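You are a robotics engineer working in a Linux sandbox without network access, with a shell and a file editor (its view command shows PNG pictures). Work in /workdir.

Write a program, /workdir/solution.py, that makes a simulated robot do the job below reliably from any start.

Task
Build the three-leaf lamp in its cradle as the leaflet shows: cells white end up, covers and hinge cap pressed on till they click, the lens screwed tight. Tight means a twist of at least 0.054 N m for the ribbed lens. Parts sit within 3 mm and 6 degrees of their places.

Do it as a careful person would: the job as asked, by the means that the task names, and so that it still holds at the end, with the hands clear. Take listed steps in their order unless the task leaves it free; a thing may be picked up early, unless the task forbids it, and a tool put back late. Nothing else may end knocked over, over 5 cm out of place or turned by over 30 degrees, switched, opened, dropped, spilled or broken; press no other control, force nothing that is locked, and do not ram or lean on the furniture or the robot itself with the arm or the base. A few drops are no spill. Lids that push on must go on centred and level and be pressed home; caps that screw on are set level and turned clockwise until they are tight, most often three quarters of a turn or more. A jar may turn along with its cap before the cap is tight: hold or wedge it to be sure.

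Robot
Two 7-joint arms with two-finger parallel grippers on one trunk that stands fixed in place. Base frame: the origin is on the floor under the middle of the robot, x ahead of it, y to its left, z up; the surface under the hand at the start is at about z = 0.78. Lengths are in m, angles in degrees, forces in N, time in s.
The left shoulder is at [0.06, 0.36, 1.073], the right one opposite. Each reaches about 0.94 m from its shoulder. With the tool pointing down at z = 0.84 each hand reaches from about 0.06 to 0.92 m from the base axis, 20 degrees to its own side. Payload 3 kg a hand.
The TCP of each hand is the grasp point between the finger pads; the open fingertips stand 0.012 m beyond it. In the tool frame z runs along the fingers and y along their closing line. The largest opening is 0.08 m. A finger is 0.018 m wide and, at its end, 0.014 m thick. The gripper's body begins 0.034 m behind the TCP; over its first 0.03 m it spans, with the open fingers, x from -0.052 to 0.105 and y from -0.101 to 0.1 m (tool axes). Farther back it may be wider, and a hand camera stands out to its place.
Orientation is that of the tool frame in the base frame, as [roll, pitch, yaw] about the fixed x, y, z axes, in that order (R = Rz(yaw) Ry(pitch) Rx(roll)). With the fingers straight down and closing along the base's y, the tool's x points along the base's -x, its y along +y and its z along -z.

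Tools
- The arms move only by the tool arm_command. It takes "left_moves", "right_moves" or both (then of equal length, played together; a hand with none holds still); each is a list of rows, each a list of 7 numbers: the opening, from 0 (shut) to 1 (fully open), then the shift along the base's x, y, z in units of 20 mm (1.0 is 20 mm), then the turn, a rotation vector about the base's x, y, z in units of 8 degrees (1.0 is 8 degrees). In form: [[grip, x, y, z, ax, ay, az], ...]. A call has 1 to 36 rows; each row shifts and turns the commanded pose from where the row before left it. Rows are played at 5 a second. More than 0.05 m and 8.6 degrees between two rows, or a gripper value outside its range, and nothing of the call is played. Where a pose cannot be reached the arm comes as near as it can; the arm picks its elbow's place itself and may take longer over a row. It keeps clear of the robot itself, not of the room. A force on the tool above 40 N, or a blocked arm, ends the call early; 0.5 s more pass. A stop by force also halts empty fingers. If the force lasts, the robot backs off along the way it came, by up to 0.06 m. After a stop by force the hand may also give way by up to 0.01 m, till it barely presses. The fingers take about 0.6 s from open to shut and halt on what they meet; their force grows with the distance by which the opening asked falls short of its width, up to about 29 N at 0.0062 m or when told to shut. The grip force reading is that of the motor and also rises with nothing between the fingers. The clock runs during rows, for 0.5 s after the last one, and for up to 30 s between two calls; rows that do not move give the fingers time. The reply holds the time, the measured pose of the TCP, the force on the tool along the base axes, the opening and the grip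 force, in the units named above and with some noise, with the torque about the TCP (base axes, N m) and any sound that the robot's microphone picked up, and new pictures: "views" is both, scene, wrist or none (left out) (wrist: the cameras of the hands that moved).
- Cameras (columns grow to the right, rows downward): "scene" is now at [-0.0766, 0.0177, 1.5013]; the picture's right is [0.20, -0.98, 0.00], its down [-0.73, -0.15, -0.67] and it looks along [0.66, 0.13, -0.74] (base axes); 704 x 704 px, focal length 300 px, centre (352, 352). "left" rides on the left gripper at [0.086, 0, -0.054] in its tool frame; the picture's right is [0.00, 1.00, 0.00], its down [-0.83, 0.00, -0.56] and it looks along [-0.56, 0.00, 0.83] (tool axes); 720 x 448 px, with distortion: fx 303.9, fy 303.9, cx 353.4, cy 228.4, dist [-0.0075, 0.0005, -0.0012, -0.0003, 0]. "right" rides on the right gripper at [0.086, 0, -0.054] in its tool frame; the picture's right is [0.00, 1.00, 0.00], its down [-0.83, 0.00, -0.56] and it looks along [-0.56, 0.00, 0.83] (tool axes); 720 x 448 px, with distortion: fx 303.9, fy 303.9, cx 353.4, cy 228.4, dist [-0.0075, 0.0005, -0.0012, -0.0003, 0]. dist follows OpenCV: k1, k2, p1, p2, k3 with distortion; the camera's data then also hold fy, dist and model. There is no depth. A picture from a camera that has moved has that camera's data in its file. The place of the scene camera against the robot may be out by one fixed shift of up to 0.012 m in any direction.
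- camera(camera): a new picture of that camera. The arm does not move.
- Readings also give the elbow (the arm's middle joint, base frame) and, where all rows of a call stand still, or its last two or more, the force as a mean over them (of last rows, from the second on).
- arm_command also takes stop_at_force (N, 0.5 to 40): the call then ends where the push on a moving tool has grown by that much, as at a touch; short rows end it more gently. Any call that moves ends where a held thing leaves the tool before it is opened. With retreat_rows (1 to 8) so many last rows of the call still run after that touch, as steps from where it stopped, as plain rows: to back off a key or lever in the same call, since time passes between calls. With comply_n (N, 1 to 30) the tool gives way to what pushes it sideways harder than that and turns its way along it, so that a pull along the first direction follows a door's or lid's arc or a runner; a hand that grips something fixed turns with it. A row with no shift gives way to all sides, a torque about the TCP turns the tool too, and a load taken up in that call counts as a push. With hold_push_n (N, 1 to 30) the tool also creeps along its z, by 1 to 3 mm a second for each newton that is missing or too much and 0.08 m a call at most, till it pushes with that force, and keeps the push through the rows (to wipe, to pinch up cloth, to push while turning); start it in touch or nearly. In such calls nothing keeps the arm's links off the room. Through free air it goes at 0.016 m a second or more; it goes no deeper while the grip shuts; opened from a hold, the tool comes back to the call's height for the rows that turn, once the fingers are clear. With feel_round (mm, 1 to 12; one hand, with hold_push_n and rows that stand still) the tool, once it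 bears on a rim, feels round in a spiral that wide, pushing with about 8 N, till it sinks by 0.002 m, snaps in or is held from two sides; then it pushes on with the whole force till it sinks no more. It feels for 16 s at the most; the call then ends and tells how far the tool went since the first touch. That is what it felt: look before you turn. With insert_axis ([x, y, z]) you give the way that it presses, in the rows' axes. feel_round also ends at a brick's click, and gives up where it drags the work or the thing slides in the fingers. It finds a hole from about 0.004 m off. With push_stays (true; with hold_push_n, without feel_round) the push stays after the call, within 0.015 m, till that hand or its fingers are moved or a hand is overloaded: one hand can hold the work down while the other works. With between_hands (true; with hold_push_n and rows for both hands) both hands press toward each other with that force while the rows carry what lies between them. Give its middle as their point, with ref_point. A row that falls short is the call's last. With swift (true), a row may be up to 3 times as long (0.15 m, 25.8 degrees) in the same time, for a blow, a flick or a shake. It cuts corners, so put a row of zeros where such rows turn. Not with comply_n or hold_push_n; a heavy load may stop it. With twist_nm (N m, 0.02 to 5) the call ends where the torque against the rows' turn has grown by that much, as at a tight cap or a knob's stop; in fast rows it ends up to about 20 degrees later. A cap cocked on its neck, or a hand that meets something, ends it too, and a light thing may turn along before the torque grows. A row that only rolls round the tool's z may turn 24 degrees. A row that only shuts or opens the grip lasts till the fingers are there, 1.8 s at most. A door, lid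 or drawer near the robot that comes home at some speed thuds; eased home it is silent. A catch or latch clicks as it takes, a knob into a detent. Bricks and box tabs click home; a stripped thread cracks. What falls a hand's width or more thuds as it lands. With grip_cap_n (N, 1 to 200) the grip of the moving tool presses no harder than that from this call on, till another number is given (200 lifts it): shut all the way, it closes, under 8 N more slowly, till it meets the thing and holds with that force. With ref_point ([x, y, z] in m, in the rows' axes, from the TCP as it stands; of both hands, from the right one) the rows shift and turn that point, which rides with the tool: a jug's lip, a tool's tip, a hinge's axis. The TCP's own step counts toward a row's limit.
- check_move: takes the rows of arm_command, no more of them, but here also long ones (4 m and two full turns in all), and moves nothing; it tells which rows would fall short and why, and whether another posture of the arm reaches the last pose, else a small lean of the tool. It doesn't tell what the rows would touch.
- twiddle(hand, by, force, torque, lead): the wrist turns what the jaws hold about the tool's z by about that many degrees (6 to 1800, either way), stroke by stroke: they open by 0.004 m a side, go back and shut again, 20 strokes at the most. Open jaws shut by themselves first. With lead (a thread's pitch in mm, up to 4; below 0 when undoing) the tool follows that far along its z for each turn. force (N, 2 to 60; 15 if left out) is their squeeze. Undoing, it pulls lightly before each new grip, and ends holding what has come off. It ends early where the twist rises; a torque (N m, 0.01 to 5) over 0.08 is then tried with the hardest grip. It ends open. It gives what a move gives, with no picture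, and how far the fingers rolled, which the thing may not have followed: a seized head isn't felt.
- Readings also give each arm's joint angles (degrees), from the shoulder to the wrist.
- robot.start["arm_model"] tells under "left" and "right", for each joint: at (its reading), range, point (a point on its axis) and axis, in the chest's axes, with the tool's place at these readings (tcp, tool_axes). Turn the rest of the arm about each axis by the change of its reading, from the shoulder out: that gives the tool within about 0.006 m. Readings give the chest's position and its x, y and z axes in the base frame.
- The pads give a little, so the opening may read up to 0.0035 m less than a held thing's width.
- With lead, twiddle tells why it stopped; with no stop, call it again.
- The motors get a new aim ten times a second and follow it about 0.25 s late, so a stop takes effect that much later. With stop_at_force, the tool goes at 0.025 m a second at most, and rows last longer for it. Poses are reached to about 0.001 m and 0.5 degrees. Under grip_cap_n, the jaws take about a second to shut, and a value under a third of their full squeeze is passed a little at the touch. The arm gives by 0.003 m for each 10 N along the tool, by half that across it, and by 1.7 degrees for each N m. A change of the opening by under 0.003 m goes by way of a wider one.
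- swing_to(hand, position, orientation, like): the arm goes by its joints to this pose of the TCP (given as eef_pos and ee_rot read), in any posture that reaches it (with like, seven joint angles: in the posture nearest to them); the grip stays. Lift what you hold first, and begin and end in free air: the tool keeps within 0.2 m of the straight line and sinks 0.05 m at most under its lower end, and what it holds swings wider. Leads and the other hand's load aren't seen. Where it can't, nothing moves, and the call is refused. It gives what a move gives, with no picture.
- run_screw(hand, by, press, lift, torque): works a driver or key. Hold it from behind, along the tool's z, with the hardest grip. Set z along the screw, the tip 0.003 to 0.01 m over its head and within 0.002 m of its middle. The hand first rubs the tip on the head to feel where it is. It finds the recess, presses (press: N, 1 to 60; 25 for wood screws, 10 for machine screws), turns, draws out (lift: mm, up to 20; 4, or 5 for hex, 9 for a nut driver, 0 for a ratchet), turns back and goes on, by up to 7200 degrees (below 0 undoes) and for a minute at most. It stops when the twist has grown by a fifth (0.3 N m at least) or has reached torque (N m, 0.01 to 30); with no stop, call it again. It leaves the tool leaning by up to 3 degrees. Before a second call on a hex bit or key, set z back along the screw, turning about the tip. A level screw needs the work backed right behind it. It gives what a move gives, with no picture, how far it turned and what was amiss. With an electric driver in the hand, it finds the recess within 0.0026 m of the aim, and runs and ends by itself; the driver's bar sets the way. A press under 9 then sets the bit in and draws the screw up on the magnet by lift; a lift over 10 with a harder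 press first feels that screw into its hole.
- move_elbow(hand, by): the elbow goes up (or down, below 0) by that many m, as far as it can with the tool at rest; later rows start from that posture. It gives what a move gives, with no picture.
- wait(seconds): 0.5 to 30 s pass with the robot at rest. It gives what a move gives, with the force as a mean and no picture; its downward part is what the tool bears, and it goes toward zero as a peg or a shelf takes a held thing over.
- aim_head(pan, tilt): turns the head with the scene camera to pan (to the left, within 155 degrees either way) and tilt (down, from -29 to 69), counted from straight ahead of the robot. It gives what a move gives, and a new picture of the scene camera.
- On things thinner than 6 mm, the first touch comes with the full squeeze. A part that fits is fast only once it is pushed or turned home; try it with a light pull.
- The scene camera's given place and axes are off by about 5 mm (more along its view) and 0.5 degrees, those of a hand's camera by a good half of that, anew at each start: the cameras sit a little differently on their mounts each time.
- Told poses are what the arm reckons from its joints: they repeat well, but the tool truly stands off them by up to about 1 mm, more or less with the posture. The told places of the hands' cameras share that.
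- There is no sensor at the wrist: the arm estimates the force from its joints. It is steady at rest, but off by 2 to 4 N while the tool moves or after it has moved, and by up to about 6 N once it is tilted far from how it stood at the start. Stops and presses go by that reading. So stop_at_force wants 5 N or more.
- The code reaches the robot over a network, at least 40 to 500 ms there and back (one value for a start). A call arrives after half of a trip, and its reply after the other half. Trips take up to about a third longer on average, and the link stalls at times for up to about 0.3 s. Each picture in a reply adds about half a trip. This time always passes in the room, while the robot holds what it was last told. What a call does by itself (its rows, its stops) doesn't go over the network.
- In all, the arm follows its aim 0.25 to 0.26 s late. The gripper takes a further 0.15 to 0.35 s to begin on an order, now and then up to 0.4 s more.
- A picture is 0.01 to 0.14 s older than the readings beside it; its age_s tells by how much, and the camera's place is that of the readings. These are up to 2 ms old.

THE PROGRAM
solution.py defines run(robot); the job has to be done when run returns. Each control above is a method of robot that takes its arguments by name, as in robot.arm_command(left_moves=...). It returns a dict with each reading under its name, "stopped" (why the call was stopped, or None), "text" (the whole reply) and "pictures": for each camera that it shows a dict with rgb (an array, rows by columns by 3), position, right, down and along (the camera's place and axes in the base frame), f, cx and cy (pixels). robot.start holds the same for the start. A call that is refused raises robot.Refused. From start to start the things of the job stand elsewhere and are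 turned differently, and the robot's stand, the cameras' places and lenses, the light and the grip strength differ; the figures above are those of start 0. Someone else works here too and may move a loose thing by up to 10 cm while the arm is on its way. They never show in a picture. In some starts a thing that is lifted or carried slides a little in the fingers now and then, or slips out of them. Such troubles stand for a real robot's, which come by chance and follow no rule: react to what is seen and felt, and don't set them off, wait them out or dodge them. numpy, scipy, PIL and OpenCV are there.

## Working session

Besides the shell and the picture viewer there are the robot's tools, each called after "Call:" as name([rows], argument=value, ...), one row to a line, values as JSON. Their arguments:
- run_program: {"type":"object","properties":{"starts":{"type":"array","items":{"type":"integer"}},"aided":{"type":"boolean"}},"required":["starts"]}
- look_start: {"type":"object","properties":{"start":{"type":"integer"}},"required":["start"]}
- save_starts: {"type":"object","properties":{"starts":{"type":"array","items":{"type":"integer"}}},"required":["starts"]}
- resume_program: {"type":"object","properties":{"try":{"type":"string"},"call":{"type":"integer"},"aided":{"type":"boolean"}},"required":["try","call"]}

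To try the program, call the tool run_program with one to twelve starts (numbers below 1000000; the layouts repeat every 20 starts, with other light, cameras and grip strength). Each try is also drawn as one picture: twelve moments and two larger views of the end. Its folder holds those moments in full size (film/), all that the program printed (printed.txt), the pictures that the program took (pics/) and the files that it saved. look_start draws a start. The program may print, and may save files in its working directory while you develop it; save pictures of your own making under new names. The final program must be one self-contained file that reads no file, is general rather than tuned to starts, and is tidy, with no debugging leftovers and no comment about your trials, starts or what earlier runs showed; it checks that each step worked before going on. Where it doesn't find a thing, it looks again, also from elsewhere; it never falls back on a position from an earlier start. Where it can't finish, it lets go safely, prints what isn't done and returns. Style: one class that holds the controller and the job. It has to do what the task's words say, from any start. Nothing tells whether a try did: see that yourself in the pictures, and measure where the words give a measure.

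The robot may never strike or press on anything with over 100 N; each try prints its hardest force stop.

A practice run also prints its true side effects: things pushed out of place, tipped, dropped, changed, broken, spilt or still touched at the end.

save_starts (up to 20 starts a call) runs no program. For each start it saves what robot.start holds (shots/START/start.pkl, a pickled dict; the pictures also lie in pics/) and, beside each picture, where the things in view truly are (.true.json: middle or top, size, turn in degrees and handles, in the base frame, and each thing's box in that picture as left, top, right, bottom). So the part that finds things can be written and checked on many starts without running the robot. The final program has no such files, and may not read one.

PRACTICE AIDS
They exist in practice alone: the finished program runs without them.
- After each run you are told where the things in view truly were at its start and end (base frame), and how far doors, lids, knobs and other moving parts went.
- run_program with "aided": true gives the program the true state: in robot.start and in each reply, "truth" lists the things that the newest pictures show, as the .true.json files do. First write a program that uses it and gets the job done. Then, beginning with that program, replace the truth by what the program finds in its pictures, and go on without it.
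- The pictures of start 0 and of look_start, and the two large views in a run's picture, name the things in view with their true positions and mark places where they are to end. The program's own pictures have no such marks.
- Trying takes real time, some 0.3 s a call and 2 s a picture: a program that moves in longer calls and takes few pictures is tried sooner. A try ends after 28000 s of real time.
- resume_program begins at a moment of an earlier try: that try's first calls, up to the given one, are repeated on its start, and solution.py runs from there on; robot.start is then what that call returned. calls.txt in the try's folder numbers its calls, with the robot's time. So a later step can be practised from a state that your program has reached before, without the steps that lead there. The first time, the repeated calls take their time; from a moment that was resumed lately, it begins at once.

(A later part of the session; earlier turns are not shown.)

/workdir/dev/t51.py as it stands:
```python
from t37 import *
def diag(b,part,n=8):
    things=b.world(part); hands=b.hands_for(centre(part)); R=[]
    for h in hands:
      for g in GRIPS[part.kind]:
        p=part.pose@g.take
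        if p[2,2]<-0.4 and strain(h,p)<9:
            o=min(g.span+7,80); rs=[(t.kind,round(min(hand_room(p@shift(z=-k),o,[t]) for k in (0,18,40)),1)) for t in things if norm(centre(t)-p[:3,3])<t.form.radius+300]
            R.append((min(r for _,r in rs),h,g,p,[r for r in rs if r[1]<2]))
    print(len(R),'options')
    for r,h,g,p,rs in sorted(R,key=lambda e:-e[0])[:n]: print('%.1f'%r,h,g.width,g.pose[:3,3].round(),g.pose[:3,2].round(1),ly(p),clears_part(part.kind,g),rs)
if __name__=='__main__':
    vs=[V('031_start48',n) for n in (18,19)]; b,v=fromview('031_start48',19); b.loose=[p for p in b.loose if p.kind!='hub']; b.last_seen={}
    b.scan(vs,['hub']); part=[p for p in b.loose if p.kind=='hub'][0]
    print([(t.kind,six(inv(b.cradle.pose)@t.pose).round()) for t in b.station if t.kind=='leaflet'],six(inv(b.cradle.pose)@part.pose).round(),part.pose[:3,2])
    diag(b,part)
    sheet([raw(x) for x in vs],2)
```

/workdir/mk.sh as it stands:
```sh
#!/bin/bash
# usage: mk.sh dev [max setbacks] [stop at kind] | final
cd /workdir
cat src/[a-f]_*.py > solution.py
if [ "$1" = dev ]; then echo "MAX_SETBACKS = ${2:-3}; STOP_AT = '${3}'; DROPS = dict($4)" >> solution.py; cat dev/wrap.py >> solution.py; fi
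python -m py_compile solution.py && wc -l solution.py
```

```bash
cd /workdir; sed -n 371,710p src/f_job.py; cat dev/wrap.py
```

```text
            if self.reaches(plan.pick.hand, [shift(z=up) @ pose for pose, ups in heights for up in ups]):
                return plan
        part.refusals += 1
        return None

    def drag(self, part):
        """Drags a part that no hand can grip where it lies into the open."""
        for way in islice(drags(part, self.hands_for(centre(part)), self.cradle.pose, self.world(part)), 12):
            self.park(OTHER[way.hand])
            if self.reaches(way.hand, [shift(z=60) @ way.pose, way.pose, shift(*way.step) @ way.pose]):
                break
        else:
            raise Setback(f"no hand can get at the {part.kind}")
        hand, self.opening[way.hand] = way.hand, 0.0
        self.travel(hand, shift(z=25) @ way.pose)
        self.move(hand, shift(z=-25) @ way.pose, force=6)
        self.move(hand, shift(*way.step) @ self.aim[hand], force=25, hold_push_n=6, insert_axis=[0, 0, -1])
        part.pose = shift(*(self.tool(hand) - way.pose)[:2, 3]) @ part.pose
        self.move(hand, shift(z=40) @ self.aim[hand])

    def grasp(self, hand, part, grip, views, beyond=0):
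        """From just in front of the part: makes sure that it is still there, and shuts the fingers on it."""
        view, others = self.look(hand), self.world(part)
        freedom = np.array((1.5, 1.5, 0.2, 0.15, 0.15, 2) if part.flat else (1.5, 1.5, 1.5, 2, 2, 2))
        check = fit(fit([part], [view] + views, others, freedom).items, [view], others, freedom / 4)
        if check.support < 0.35:
            raise Setback(f"the {part.kind} is not where it was")
        part.pose = check.items[0].pose
        goal = part.pose @ grip.take
        self.move(hand, goal @ shift(z=-30))
        self.move(hand, goal @ shift(z=beyond), force=6 if beyond else 8)
        if norm(self.tool(hand)[:3, 3] - goal[:3, 3]) > 3.5:
            raise Setback(f"the fingers met something on their way to the {part.kind}")
        self.grip(hand, 0)
        if self.width(hand) > grip.width + 1:
            self.grip(hand, 0)
        if not -4 < self.width(hand) - grip.width < 2:
            raise Setback(f"the fingers did not shut on the {part.kind} as they should")
        self.loose = [item for item in self.loose if item is not part]
        self.held[hand] = thing(part.kind, part.form, inv(grip.pose))
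        self.held[hand].width = grip.width

    def hold(self, hand):
        """The grip that the hand now has on its part."""
        return Record(pose=inv(self.held[hand].pose), width=self.held[hand].width)

    def let_go(self, hand):
        """Opens the fingers a little and draws back; gives the part as it was left."""
        item = self.in_hand(hand, self.tool(hand))[0]
        self.grip(hand, self.held.pop(hand).width + 7)
        self.move(hand, self.aim[hand] @ shift(z=-30))
        return item

    def choose(self, hand, places):
        """The best of the places to which the hand can bring its part."""
        for way in islice(placements(places, self.world(), hand, self.hold(hand)), 12):
            if self.reaches(hand, [shift(z=60) @ way.pose, way.pose]):
                return way.place
        raise Setback(f"the {hand} hand finds no way to put the {self.held[hand].kind} down")

    def set_down(self, hand):
        """Puts the held part by on a free spot, the right way up if it can."""
        item, board = self.held[hand], self.cradle.pose
        loose = loose_places(item, self.hold(hand), free_spots(item.kind, board, self.world()))
        place = self.choose(hand, upright_places(item.kind, board, self.world()) + loose)
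        self.travel(hand, shift(z=45) @ place.pose @ inv(item.pose))
        with suppress(Setback):
            self.measure_held(hand, self.look(hand))
        self.move(hand, shift(z=30) @ place.pose @ inv(item.pose))
        self.move(hand, shift(z=-3) @ place.pose @ inv(item.pose), force=6)
        self.loose.append(self.let_go(hand))

    def hand_over(self, giver, seat):
        """Passes the held part to the other hand, in a grip with which that one can seat it."""
        kind, taker, things = self.held[giver].kind, OTHER[giver], self.world()
        self.measure_held(giver, self.look(giver))
        for way in islice(handovers(kind, self.seating(kind, seat, things), things, giver, self.hold(giver)), 12):
            if self.reaches(giver, [way.pose]):
                self.travel(giver, way.pose)
                if self.reaches(taker, [way.taking @ shift(z=-110), way.taking]):
                    break
        else:
            raise Setback(f"the hands find no way to pass the {kind} on")
        part = thing(kind, FORMS[kind], self.measure_held(giver, self.look(giver)))
        self.opening[taker] = min(way.grip.width + 14, 80)
        self.travel(taker, part.pose @ way.grip.pose @ shift(z=-110))
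        self.move(taker, part.pose @ way.grip.pose @ shift(z=-45))
        self.grasp(taker, part, way.grip, [])
        self.let_go(giver)
        self.move(giver, self.aim[giver] @ shift(z=-80))
        self.park(giver)
        return taker

    def fetch(self, kind, seat):
        """Gets a part into a hand that can seat it, and gives that hand."""
        for _ in range(4):
            part, views = self.locate(kind, seat)
            plan = self.plan(part, seat)
            if not plan:
                self.drag(part)
                continue
            hand, self.opening[plan.pick.hand] = plan.pick.hand, plan.pick.opening
            self.travel(hand, plan.pick.pose @ shift(z=-45))
            by_its_tab = kind == "strip" and plan.pick.grip.width < 15
            self.grasp(hand, part, plan.pick.grip, views, 2 * by_its_tab)
            self.move(hand, shift(z=40) @ self.aim[hand])
            if plan.route != "aside":
                return hand if plan.route == "direct" else self.hand_over(hand, seat)
            self.set_down(hand)
        raise Setback(f"no good grip on the {kind} is to be had")

    def insert(self, hand, key):
        """Brings the held part over its seat by sight and lowers it in by feel."""
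        kind, rules = key[0], FITTING[key[0]]

        def goal(height, nudge=(0, 0)):
            return self.seat(*key) @ shift(*nudge, height) @ place.turn @ inv(self.held[hand].pose)

        def offset():
            pose = self.measure_held(hand, self.register(hand))
            return inv(self.seat(*key)) @ pose @ inv(place.turn)

        for _ in range(3):
            place = self.choose(hand, seat_places(kind, self.seat(*key)))
            entry = max(rules.entry, place.drop)
            self.travel(hand, goal(entry + 28))
            offset()
            if hand_room(goal(place.drop), self.held[hand].width + 7, self.world()) > 0:
                break
        self.placing = Record(hand=hand, turn=place.turn, left_at=self.seat(*key) @ place.turn)
        for nudge in ((0, 0), (0, 0), (0, 0.6), (0, -0.6), (0.6, 0), (-0.6, 0)):
            self.ease(hand, goal(entry + 12, nudge), goal(entry + 6, nudge))
            offset()
            for height in (3, 2.5, 3, 2.5):
                self.ease(hand, goal(entry + height, nudge))
                if norm((carry(offset(), rules.tip) - rules.tip)[:2] - nudge) < rules.aim:
                    break
            self.move(hand, goal(place.drop or -rules.beyond, nudge), force=rules.force)
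            proud = misfit(thing(kind, FORMS[kind], offset()), np.eye(4))[1]
            if proud < place.drop + rules.slack or self.has_snapped(kind):
                return
            self.move(hand, shift(z=entry + 12 - min(proud, entry)) @ self.aim[hand])
            offset()
        raise Setback(f"the {kind} does not go into its place")

    def snap_fits(self):
        """The covers and the cap that are on, the latest first."""
        return [key for key in reversed(self.built) if key[0] in SNAPS]

    def has_snapped(self, kind):
        """Whether the part that is being placed has been heard to snap home already."""
        return kind in SNAPS and self.snaps > len(self.snap_fits())

    def press(self, hand, item, force):
        """Presses down with the shut fingers on the middle of the item, or on whatever stands on it there."""
        middle = carry(item.pose, item.form.high * UP)
        over = [carry(other.pose, other.form.skin) for other in (item, *self.built.values())]
        top = max(points[norm(points[:, :2] - middle[:2], axis=1) < 16, 2].max(initial=0) for points in over)
        pose = shift(*middle[:2], top + 12) @ turn("z", yaw_of(self.aim[hand])) @ DOWN
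        self.opening[hand] = 0.0
        self.travel(hand, shift(z=25) @ pose)
        self.move(hand, shift(z=-6 - force / 2) @ pose, force=force)
        self.move(hand, shift(z=25) @ pose)

    def settle_hub(self):
        """Presses the hub back into its socket if it has been tipped."""
        if norm(rotvec(self.play.get(("hub", 0), np.eye(4)))[:2]) > 2.4:
            self.press(self.nearest_hand(self.cradle.pose[:3, 3]), self.built["hub", 0], 10)
            self.play["hub", 0] = np.eye(4)
            self.arrange()

    def press_home(self):
        """Presses the covers and the cap till each has been heard to snap home."""
        keys = self.snap_fits()
        for turn_number, key in enumerate(keys[:1] + keys * 2):
            hand = self.nearest_hand(centre(self.built[key]))
            if turn_number:
                self.check_again(hand, key)
            self.press(hand, self.built[key], 30)
            if self.snaps >= len(keys):
                return
        print("all covers sit flush and have been pressed, but one snap went unheard")
        self.snaps = len(keys)

    def inspect(self, hand, key, offset, left_at, yaws):
        """Looks at the seat from above with the hand at these yaws, and gives the part as it shows there.

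        The part should sit at that offset from the seat; left_at is where it was let go.
        """
        kind, views = key[0], []
        self.opening[hand] = 80.0
        for yaw in yaws:
            seat = self.seat(*key) @ offset
            self.travel(hand, placed(turn("z", yaw) @ DOWN, carry(seat, (0, 0, FORMS[kind].high[2] + 60))))
            views.append(self.register(hand, [thing(kind, FORMS[kind], seat)]))
        seat = self.seat(*key) @ offset
        starts = ((seat, (0.7, 0.7, 0.4, 0.7, 0.7, 1.2)), (left_at, (2, 2, 3, 4, 4, 3)), (shift(z=5) @ seat, (2, 2, 4, 8, 8, 4)))
        result = best_fit([fit([thing(kind, FORMS[kind], pose)], views, self.world(), spread) for pose, spread in starts])
        item = result.items[0]
        item.merit = result.support
        if kind == "cell" and not band_shows(item, views):
            item.pose = about_middle(item, flips(kind))[0]
        return item

    def confirm(self, key):
        """Checks that the part just placed sits in its seat, and presses it down if it stands proud."""
        kind, placing = key[0], self.placing
        easy = easy_yaw(placing.hand, self.seat(*key))
        for attempt in range(4):
            yaws = (easy + 50, easy - 50) if attempt else (yaw_of(self.aim[placing.hand]),)
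            item = self.inspect(placing.hand, key, placing.turn, placing.left_at, yaws)
            aside, proud = misfit(item, self.seat(*key) @ placing.turn)
            in_line = item.merit > 0.3 and aside < 3 and item.pose[2, 2] > 0
            if (in_line and proud < 2) or self.has_snapped(kind):
                self.placing = None
                self.built[key] = item
                self.play[key] = inv(self.seat(*key)) @ item.pose @ inv(placing.turn) if kind in PLAY else np.eye(4)
                self.arrange()
                return
            if in_line and kind in ("hub", "cell", *SNAPS):
                self.press(placing.hand, item, 10)
            elif attempt:
                break
        self.placing, self.last_seen[kind] = None, centre(item)
        if item.merit > 0.4:
            self.loose.append(item)
        raise Setback(f"the {kind} does not sit right")

    def check_again(self, hand, key):
        """Checks that a part put on earlier is still in its seat."""
        if key[0] == "cover":
            self.placing = Record(hand=hand, turn=np.eye(4), left_at=self.built.pop(key).pose)
            self.confirm(key)

    def install(self, key):
        """Fetches a part, seats it and checks it."""
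        if not self.held and not self.placing:
            self.settle_hub()
        if self.held or not self.placing:
            hand = next(iter(self.held), None) or self.fetch(key[0], self.seat(*key))
            self.insert(hand, key)
            self.placing.left_at = self.let_go(hand).pose
        self.confirm(key)

    def twiddle(self, hand, angle, torque):
        """Turns the lens by up to that angle, or till the twist has risen to the torque. Gives how far the fingers went."""
        self.reply = self.call("twiddle", hand=hand, by=angle, force=6, torque=torque, lead=LENS_PITCH * int(np.sign(angle)))
        self.aim[hand] = self.tool(hand)
        return self.reply["fingers rolled"]

    def tighten(self, hand):
        """Turns the lens till it takes the full twist and goes no further. Gives how far that was, or None if it never did."""
        turned = []
        while len(turned) < 10 and sum(turned) < 1500:
            turned.append(self.twiddle(hand, 900, LENS_TORQUE))
            if "twist" in str(self.reply["stopped"]) and turned[-1] < 6:
                return sum(turned)
        return None

    def straddle_lens(self, hand):
        """Brings the open fingers down round the lens."""
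        cap = self.built["cap", 0]
        tool = turn("z", easy_yaw(hand, cap.pose)) @ DOWN
        self.opening[hand] = 66.0
        self.travel(hand, placed(tool, carry(cap.pose, (0, 0, 85))))
        self.register(hand)
        self.ease(hand, placed(tool, carry(cap.pose, (0, 0, 40))))

    def lens_is_down(self, hand):
        """Whether the lens shows at the bottom of its thread."""
        key, home = ("lens", 0), shift(z=-LENS_TRAVEL)
        lens = self.built.pop(key)
        try:
            seen = self.inspect(hand, key, home, lens.pose, easy_yaw(hand, lens.pose) + np.array([50, -50]))
        finally:
            self.built[key] = lens
        return misfit(seen, self.seat(*key) @ home)[1] < 1.8

    def screw_lens(self):
        """Screws the lens tight. One that binds early or never takes is undone, to be set on anew."""
        key = "lens", 0
        hand = self.nearest_hand(self.seat(*key)[:3, 3])
        self.straddle_lens(hand)
        turned = self.tighten(hand)
        self.move(hand, shift(z=40) @ self.aim[hand])
        if turned is None or not (turned / 360 * LENS_PITCH > 0.85 * LENS_TRAVEL or self.lens_is_down(hand)):
            self.straddle_lens(hand)
            self.twiddle(hand, -900, 0.3)
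            self.loose.append(self.built.pop(key))
            raise Setback("the lens does not screw down as it should")
        self.tight = True

    def recover(self):
        """After a setback: lifts the hands clear, and puts by what they still hold."""
        for hand in SIDE:
            if hand not in self.held and (self.aim[hand][2, 3] < 960 or self.held):
                self.grip(hand, self.width(hand) + 7)
                self.move(hand, self.aim[hand] @ shift(z=-35))
        for hand in list(self.held):
            self.placing = None
            self.park(OTHER[hand])
            self.move(hand, shift(z=25) @ self.aim[hand])
            self.set_down(hand)

    def still_to_do(self):
        """The steps that are left, in their order, each as its name and what does it."""
        steps = [("finding the cradle", self.find_station)] * (not self.surveyed)
        if self.snaps < len(self.snap_fits()) and not self.placing and not self.held:
            steps.append((f"pressing home all {len(self.snap_fits())} snap fits", self.press_home))
        steps += [(f"{key[0]} {key[1] + 1} of {COUNT[key[0]]}", partial(self.install, key)) for key in PARTS if key not in self.built]
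        return steps + [("screwing the lens tight", self.screw_lens)] * (not self.tight)

    def attempt(self, step):
        """Does a step; after a setback, gets ready to go on. Tells whether the step was done."""
        try:
            step()
            return True
        except (Setback, self.robot.Refused) as setback:
            print("setback:", setback)
        for _ in range(3):
            with suppress(Setback, self.robot.Refused):
                self.recover()
                break
        return False

    def build(self):
        tries = Counter()
        while (steps := self.still_to_do()) and tries[steps[0][0]] < 8:
            tries[steps[0][0]] += 1
            self.attempt(steps[0][1])
        for hand in SIDE:
            any(self.attempt(partial(self.park, hand)) for _ in range(3))
        print("not done: " + ", ".join(name for name, _ in steps) if steps else "the lamp is built")


def run(robot):
    LampBuilder(robot).build()


# ======================= development wrapper
import pickle, time, traceback, sys
np.set_printoptions(precision=1, suppress=True, linewidth=200)
T0 = time.time()
_log = open("log.txt", "w")
def L(*a): print(*a, file=_log, flush=True)
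def six(T): return np.r_[T[:3, 3], rotvec(T)]
def tyaw(T): return "(%.1f %.1f %.1f | yaw %.1f tilt %.1f)" % (*T[:3, 3], heading(T[:3, 0]), angle_between(T[:3, 2], UP))
def bbc(item):
    if item.kind == "hub": return centre(item)
    return carry(item.pose, (item.form.low + item.form.high) / 2)
class Spy:
    def __init__(s, robot): s.r = robot; s.start = robot.start; s.Refused = robot.Refused; s.n = 0; s.truth = []; s.t = 0; s.drop = None
    def __getattr__(s, name):
        def call(**kw):
            s.n += 1
            if s.drop and name == "arm_command" and len(kw.get(s.drop[0] + "_moves", ())) > 3:
                h, w = s.drop; s.drop = None; rows = [list(r) for r in kw[h + "_moves"]]; k = int(RNG.integers(0, len(rows) - 2)); rows = rows[:k + 4]
                for r in rows[k:]: r[0] = min((w + 10) / 80, 1)
                s.r.arm_command(**{h + "_moves": rows}); s.n += 1
                r = s.r.arm_command(**{h + "_moves": [[0] * 7] * 2}); r["stopped"] = "forced drop"; L("  FORCED", k, np.array(r[h + "_eef_pos"]) * 1000); return r
            try: r = getattr(s.r, name)(**kw)
            except s.Refused as e:
                L("   refused", name, str(e)[:300]); raise
            s.t = r.get("time_s", s.t)
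            if name == "camera": s.truth = r.get("truth") or []
            if name in ("camera", "check_move") and r.get("heard"): L("   #%d %s" % (s.n, name), "heard:", r["heard"])
            if name == "check_move":
                if "fall short" in r["text"]: L("   check:", r["text"][:18], r["text"].split("(", 1)[-1][:110].replace("\n", " / "))
            elif name != "camera":
                h = kw.get("hand") or ("left" if "left_moves" in kw else "right")
                if r.get("stopped") or r.get("heard") or kw.get("stop_at_force", 9) != 9 or name != "arm_command":
                    L("   #%d %s %s" % (s.n, name, h), np.array(r[h + "_eef_pos"]) * 1000, "F", r[h + "_ft_force"], "w", r[h + "_width"], "stop:", str(r.get("stopped")).replace("the force on the tool changed by as much as was asked", "F").split("; the c")[0][:90], "heard:", r.get("heard"))
                    if name == "twiddle": L("     ", [l for l in r["text"].split("\n") if not l.startswith(("left", "right", "chest", "head"))], r[h + "_ft_torque"])
            return r
        return call
class Dev(LampBuilder):
    shots = 0
    def tr(s, item):
        name = item.kind
        c = [t for t in s.robot.truth if t["name"].split()[-1] == name]
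        if not c: return ""
        t = min(c, key=lambda t: norm(np.array(t["centre"]) * 1000 - bbc(item)))
        if name == "hub":
            t = dict(t); t["centre"] = np.array(t["centre"]) - 0.0065 * np.array([np.cos(np.radians(t["yaw"] + 90)), np.sin(np.radians(t["yaw"] + 90)), 0])
        return "e-t %s y%s t%s" % (bbc(item) - np.array(t["centre"]) * 1000, t.get("yaw"), t.get("tilt"))
    def look(s, hand):
        v = super().look(hand); s.shots += 1
        pic = {k: v.picture[k] for k in v.picture}
        ser = lambda it: (it.kind, it.pose.copy())
        pickle.dump(dict(pic=pic, tool=v.tool, hand=hand, mount=s.mount[hand], gain=s.gain[hand], truth=s.robot.truth, call=s.robot.n, width=s.width(hand),
                         other=(s.tool(OTHER[hand]), s.width(OTHER[hand])), station=[ser(i) for i in s.station], loose=[ser(i) for i in s.loose],
                         built={k: ser(i) for k, i in s.built.items()}, held={k: ser(i) for k, i in s.held.items()}, caller=sys._getframe(2).f_code.co_name + "." + sys._getframe(1).f_code.co_name),
                    open("v%03d.pkl" % s.shots, "wb"))
        return v
    def find_station(s):
        super().find_station()
        L("cradle", tyaw(s.cradle.pose), "t", s.robot.t, "cpu %.0f" % time.process_time())
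        for it in s.loose: L("  ", it.kind, "%.2f" % it.merit, tyaw(it.pose))
    def locate(s, kind, *a):
        r = super().locate(kind, *a); p = r[0]
        L("  located v%d" % s.shots, kind, "%.2f" % p.merit, "flat" * p.flat, tyaw(p.pose), s.tr(p)); return r
    def plan(s, *a):
        t = time.process_time(); q = super().plan(*a)
        if not q: L("  no plan"); return q
        p = q.pick
        L("  plan", q.route, p.hand, "cost %.2f" % q.cost, "grip", p.grip.pose[:3, 3], p.grip.pose[:3, 2], "cam %.1f" % p.grip.pose[0, 0], "twist", rotvec(inv(p.grip.pose) @ p.grip.take).round(), "w", p.grip.width, "open %.0f" % p.opening, "drop", getattr(getattr(q.onward, "place", None), "drop", None), "cpu %.0f" % (time.process_time() - t)); return q
    def grasp(s, hand, part, *a):
        try: super().grasp(hand, part, *a)
        finally: L("  grasp v%d" % s.shots, tyaw(part.pose), s.tr(part), "width %.1f" % s.width(hand))
    def choose(s, hand, places):
        p = super().choose(hand, places); s._place = p; return p
    def insert(s, hand, key):
        s.tried = getattr(s, "tried", []) + [key]
        if s.tried.count(key) <= DROPS.get("n", 1) and RNG.random() < DROPS.get(key[0], 0): s.robot.drop = (hand, s.width(hand))
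        return super().insert(hand, key)
    def drag(s, *a):
        L("  drag"); return super().drag(*a)
    def press(s, hand, item, force):
        L("  press", item.kind, force); return super().press(hand, item, force)
    def hand_over(s, *a):
        L("  hand over"); return super().hand_over(*a)
    def set_down(s, *a):
        L("  set down"); super().set_down(*a); L("   at", tyaw(s.loose[-1].pose))
    def register(s, hand, *a):
        b = s.bias[hand].copy(); v = super().register(hand, *a)
        s._reg = "bias %s hub %s" % (s.bias[hand], six(s.play.get(("hub", 0), np.eye(4)))[3:]); return v
    def measure_held(s, hand, view):
        b = s.held[hand].pose.copy(); p = super().measure_held(hand, view)
        it = thing(s.held[hand].kind, s.held[hand].form, p)
        L("   held v%d" % s.shots, "change", six(s.held[hand].pose @ inv(b)), "to place", tyaw(inv(shift(z=-getattr(s._place, "drop", 0)) @ s._place.pose) @ p) if hasattr(s, "_place") else "", s.tr(it), getattr(s, "_reg", "")); return p
    def move(s, hand, *corners, **kw):
        try: return super().move(hand, *corners, **kw)
        except Setback:
            L("   miss", s.tool(hand)[:3, 3] - corners[-1][:3, 3], six(inv(corners[-1]) @ s.tool(hand))[3:], "goal", corners[-1][:3, 3], "lean/yaw", rotvec(facing(-corners[-1][:3, 2])), round(yaw_of(corners[-1])), s.reply[hand + "_joint angles"], s.reply[hand + "_ft_force"], "w", s.width(hand)); raise
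    def inspect(s, hand, key, offset, *a):
        r = super().inspect(hand, key, offset, *a); seat = s.seat(*key) @ offset
        L("  inspect v%d" % s.shots, "%.2f" % r.merit, tyaw(inv(seat) @ r.pose), "misfit %.1f %.1f" % misfit(r, seat), s.tr(r), s._reg); return r
    def attempt(s, step):
        name = getattr(step, "func", step).__name__; a = getattr(step, "args", ((),))[0]
        L("==", name, a, "call", s.robot.n, "t", s.robot.t, "cpu %.0f" % time.process_time(), "v", s.shots, "snaps", s.snaps)
        if a and a[0] == globals().get("STOP_AT"): raise KeyboardInterrupt
        def logged():
            try: step()
            except Setback as e:
                L("  SETBACK", e, "call", s.robot.n, "v", s.shots); s.setbacks = getattr(s, "setbacks", 0) + ("slipped" not in str(e))
                if s.setbacks >= MAX_SETBACKS: raise KeyboardInterrupt
                raise
        return super().attempt(logged)
def run(robot):
    global RNG
    RNG = np.random.default_rng(int(sum(robot.start["left_eef_pos"]) * 1e4) + DROPS.get("seed", 0))
    d = Dev(Spy(robot))
    try: d.build()
    except KeyboardInterrupt: print("dev stop")
    except Exception: L(traceback.format_exc()); print(traceback.format_exc()[-600:])
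    L("final", [(t["name"].split()[-1], t["centre"], t.get("yaw"), t.get("tilt")) for t in d.robot.truth][:0], "real %.0f" % (time.time() - T0))
    L("end call", d.robot.n, "t", d.robot.t, "cpu %.0f" % time.process_time())
```

```bash
cd /workdir; cat dev/mc.py; ps -o pid,etime,time,cmd -p 8448,8468,8469; cat dev/mc1.txt
```

```text
import os; os.environ['OMP_NUM_THREADS']=os.environ['OPENBLAS_NUM_THREADS']='1'
from t51 import *
cv2.setNumThreads(1)
def sample_case(kind,seed):
    r=np.random.default_rng(seed); n=seed%20; i=int(r.integers(COUNT[kind]))
    b0=Fake(n); c=[p for p in b0.loose if p.kind==kind]; p0=c[r.integers(len(c))]
    b,part=setup(n,kind,i,centre(p0)[:2]); others=b.world(part); c0=centre(part)
    for _ in range(200):
        a,d=r.uniform(0,360),r.uniform(30,100); rest=turn('z',r.uniform(0,360))
        lie=kind in('hub','cell') and r.random()<0.7
        if lie: rest=rest@turn('y',62 if kind=='hub' else 90)@turn('z',r.uniform(0,360)); d+=r.uniform(0,25)
        xy=c0[:2]+d*np.array([np.cos(np.radians(a)),np.sin(np.radians(a))])
        if not on_bench(b.cradle.pose,np.r_[xy,788],15): continue
        pts=carry(rest,part.form.skin); m=carry(rest,part.form.middle); low=carry(rest,part.form.corners)[:,2].min()
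        for lv in (780,788):
            pose=placed(rest,np.r_[xy-m[:2],lv-low+0.05]); P=carry(pose,part.form.skin)
            if clearance(P,others,3)>-0.1 and clearance(P,[t for t in standing(others) if t.kind!='rails'],5)>3:
                x,y,_=carry(inv(b.cradle.pose),np.r_[xy,788])
                if lv==780 or(-96<x<144 and abs(y)<380): part.pose=pose; return b,part,i,n,lie
    return None
def one(a):
    kind,seed=a; c=sample_case(kind,seed)
    if not c: return None
    b,part,i,n,lie=c; t=time.time(); things=b.world(part); hands=b.hands_for(centre(part))
    q=next(picks(part,hands,things,b.routes(part,b.seat(kind,i))),None)
    route=q.route if q else 'drag' if next(drags(part,hands,b.cradle.pose,things),None) else 'NONE'
    return kind,seed,lie,route,carry(inv(b.cradle.pose),centre(part)).round().astype(int)[:2].tolist(),round(time.time()-t)
if __name__=='__main__':
    from multiprocessing import Pool
    N=int(sys.argv[1])
    with Pool(2) as pool:
        for kind in sys.argv[2:]:
            R=[r for r in pool.map(one,[(kind,s) for s in range(N)],1) if r]
            print(kind,dict(Counter((r[2],r[3]) for r in R)),'max t',max(r[5] for r in R),flush=True)
            print('   ',[(r[1],r[3],r[4]) for r in R if r[3] in('drag','NONE')],flush=True)
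  PID     ELAPSED     TIME CMD
hub {(False, 'direct'): 46, (True, 'direct'): 43, (True, 'drag'): 2, (True, 'aside'): 3, (True, 'over'): 6} max t 6
    [(4, 'drag', [-10, 127]), (52, 'drag', [3, 213])]
```

```bash
cd /workdir; renice 19 -p 8448 8468 8469 >/dev/null; ./mk.sh dev 6; cat dev/sum.py dev/sec.sh
```

```text
1920 solution.py
import sys,glob,re
for d in sorted(glob.glob(f'/workdir/runs/{sys.argv[1]}_*')):
    L=open(d+'/log.txt').read().split('\n'); out=[]; cur=None; n=0
    for l in L:
        if l.startswith('== '):
            if n>7: out.append(f'{cur}:{n} held')
            cur=re.sub(r"[ '()]",'',l[3:l.index(' call')]).replace('install',''); n=0
        n+=l.startswith('   held')
        for k in('SETBACK','press','hand over','set down','drag','no plan','refused','miss'):
            if l.strip().startswith(k) and not l.strip().endswith(' 30'): out.append(f'{cur}:{l.strip()[:60] if k in("SETBACK","refused") else k}')
    snd=''.join({'snap':'S','pop':'p'}.get(w.strip(),'['+w+']') if w!='PRESS' else '_' for l in L for w in (['PRESS'] if l.strip().startswith('press') and l.endswith(' 30') else l.split('heard: ')[1].split(',') if 'heard: ' in l and 'heard: None' not in l else []))
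    rolled=re.findall(r"fingers rolled: ([-\d.]+)",'\n'.join(L))
    mis=[(float(a),float(b)) for a,b in re.findall(r"misfit ([-\d.]+) ([-\d.]+)",'\n'.join(L))]
    mer=[float(a) for a in re.findall(r"inspect v\d+ ([\d.]+)",'\n'.join(L))]
    print(d[14:],out,snd,'| rolled',rolled,'| worst misfit %.1f %.1f merit %.2f'%(max(m[0] for m in mis),max(m[1] for m in mis),min(mer)) if mis else '',L[-2])
#!/bin/bash
# sec.sh run kind index
awk -v k="== install ('$2', $3)" 'index($0,"== ")==1{on=(index($0,k)==1)} on' /workdir/runs/$1/log.txt | sed -e 's/change \[[^]]*\] //' -e 's/stopped in row [0-9]* ([a-z]* hand): //' -e 's/arm_command //' | cut -c1-${4:-170}bash: renice: command not found
```

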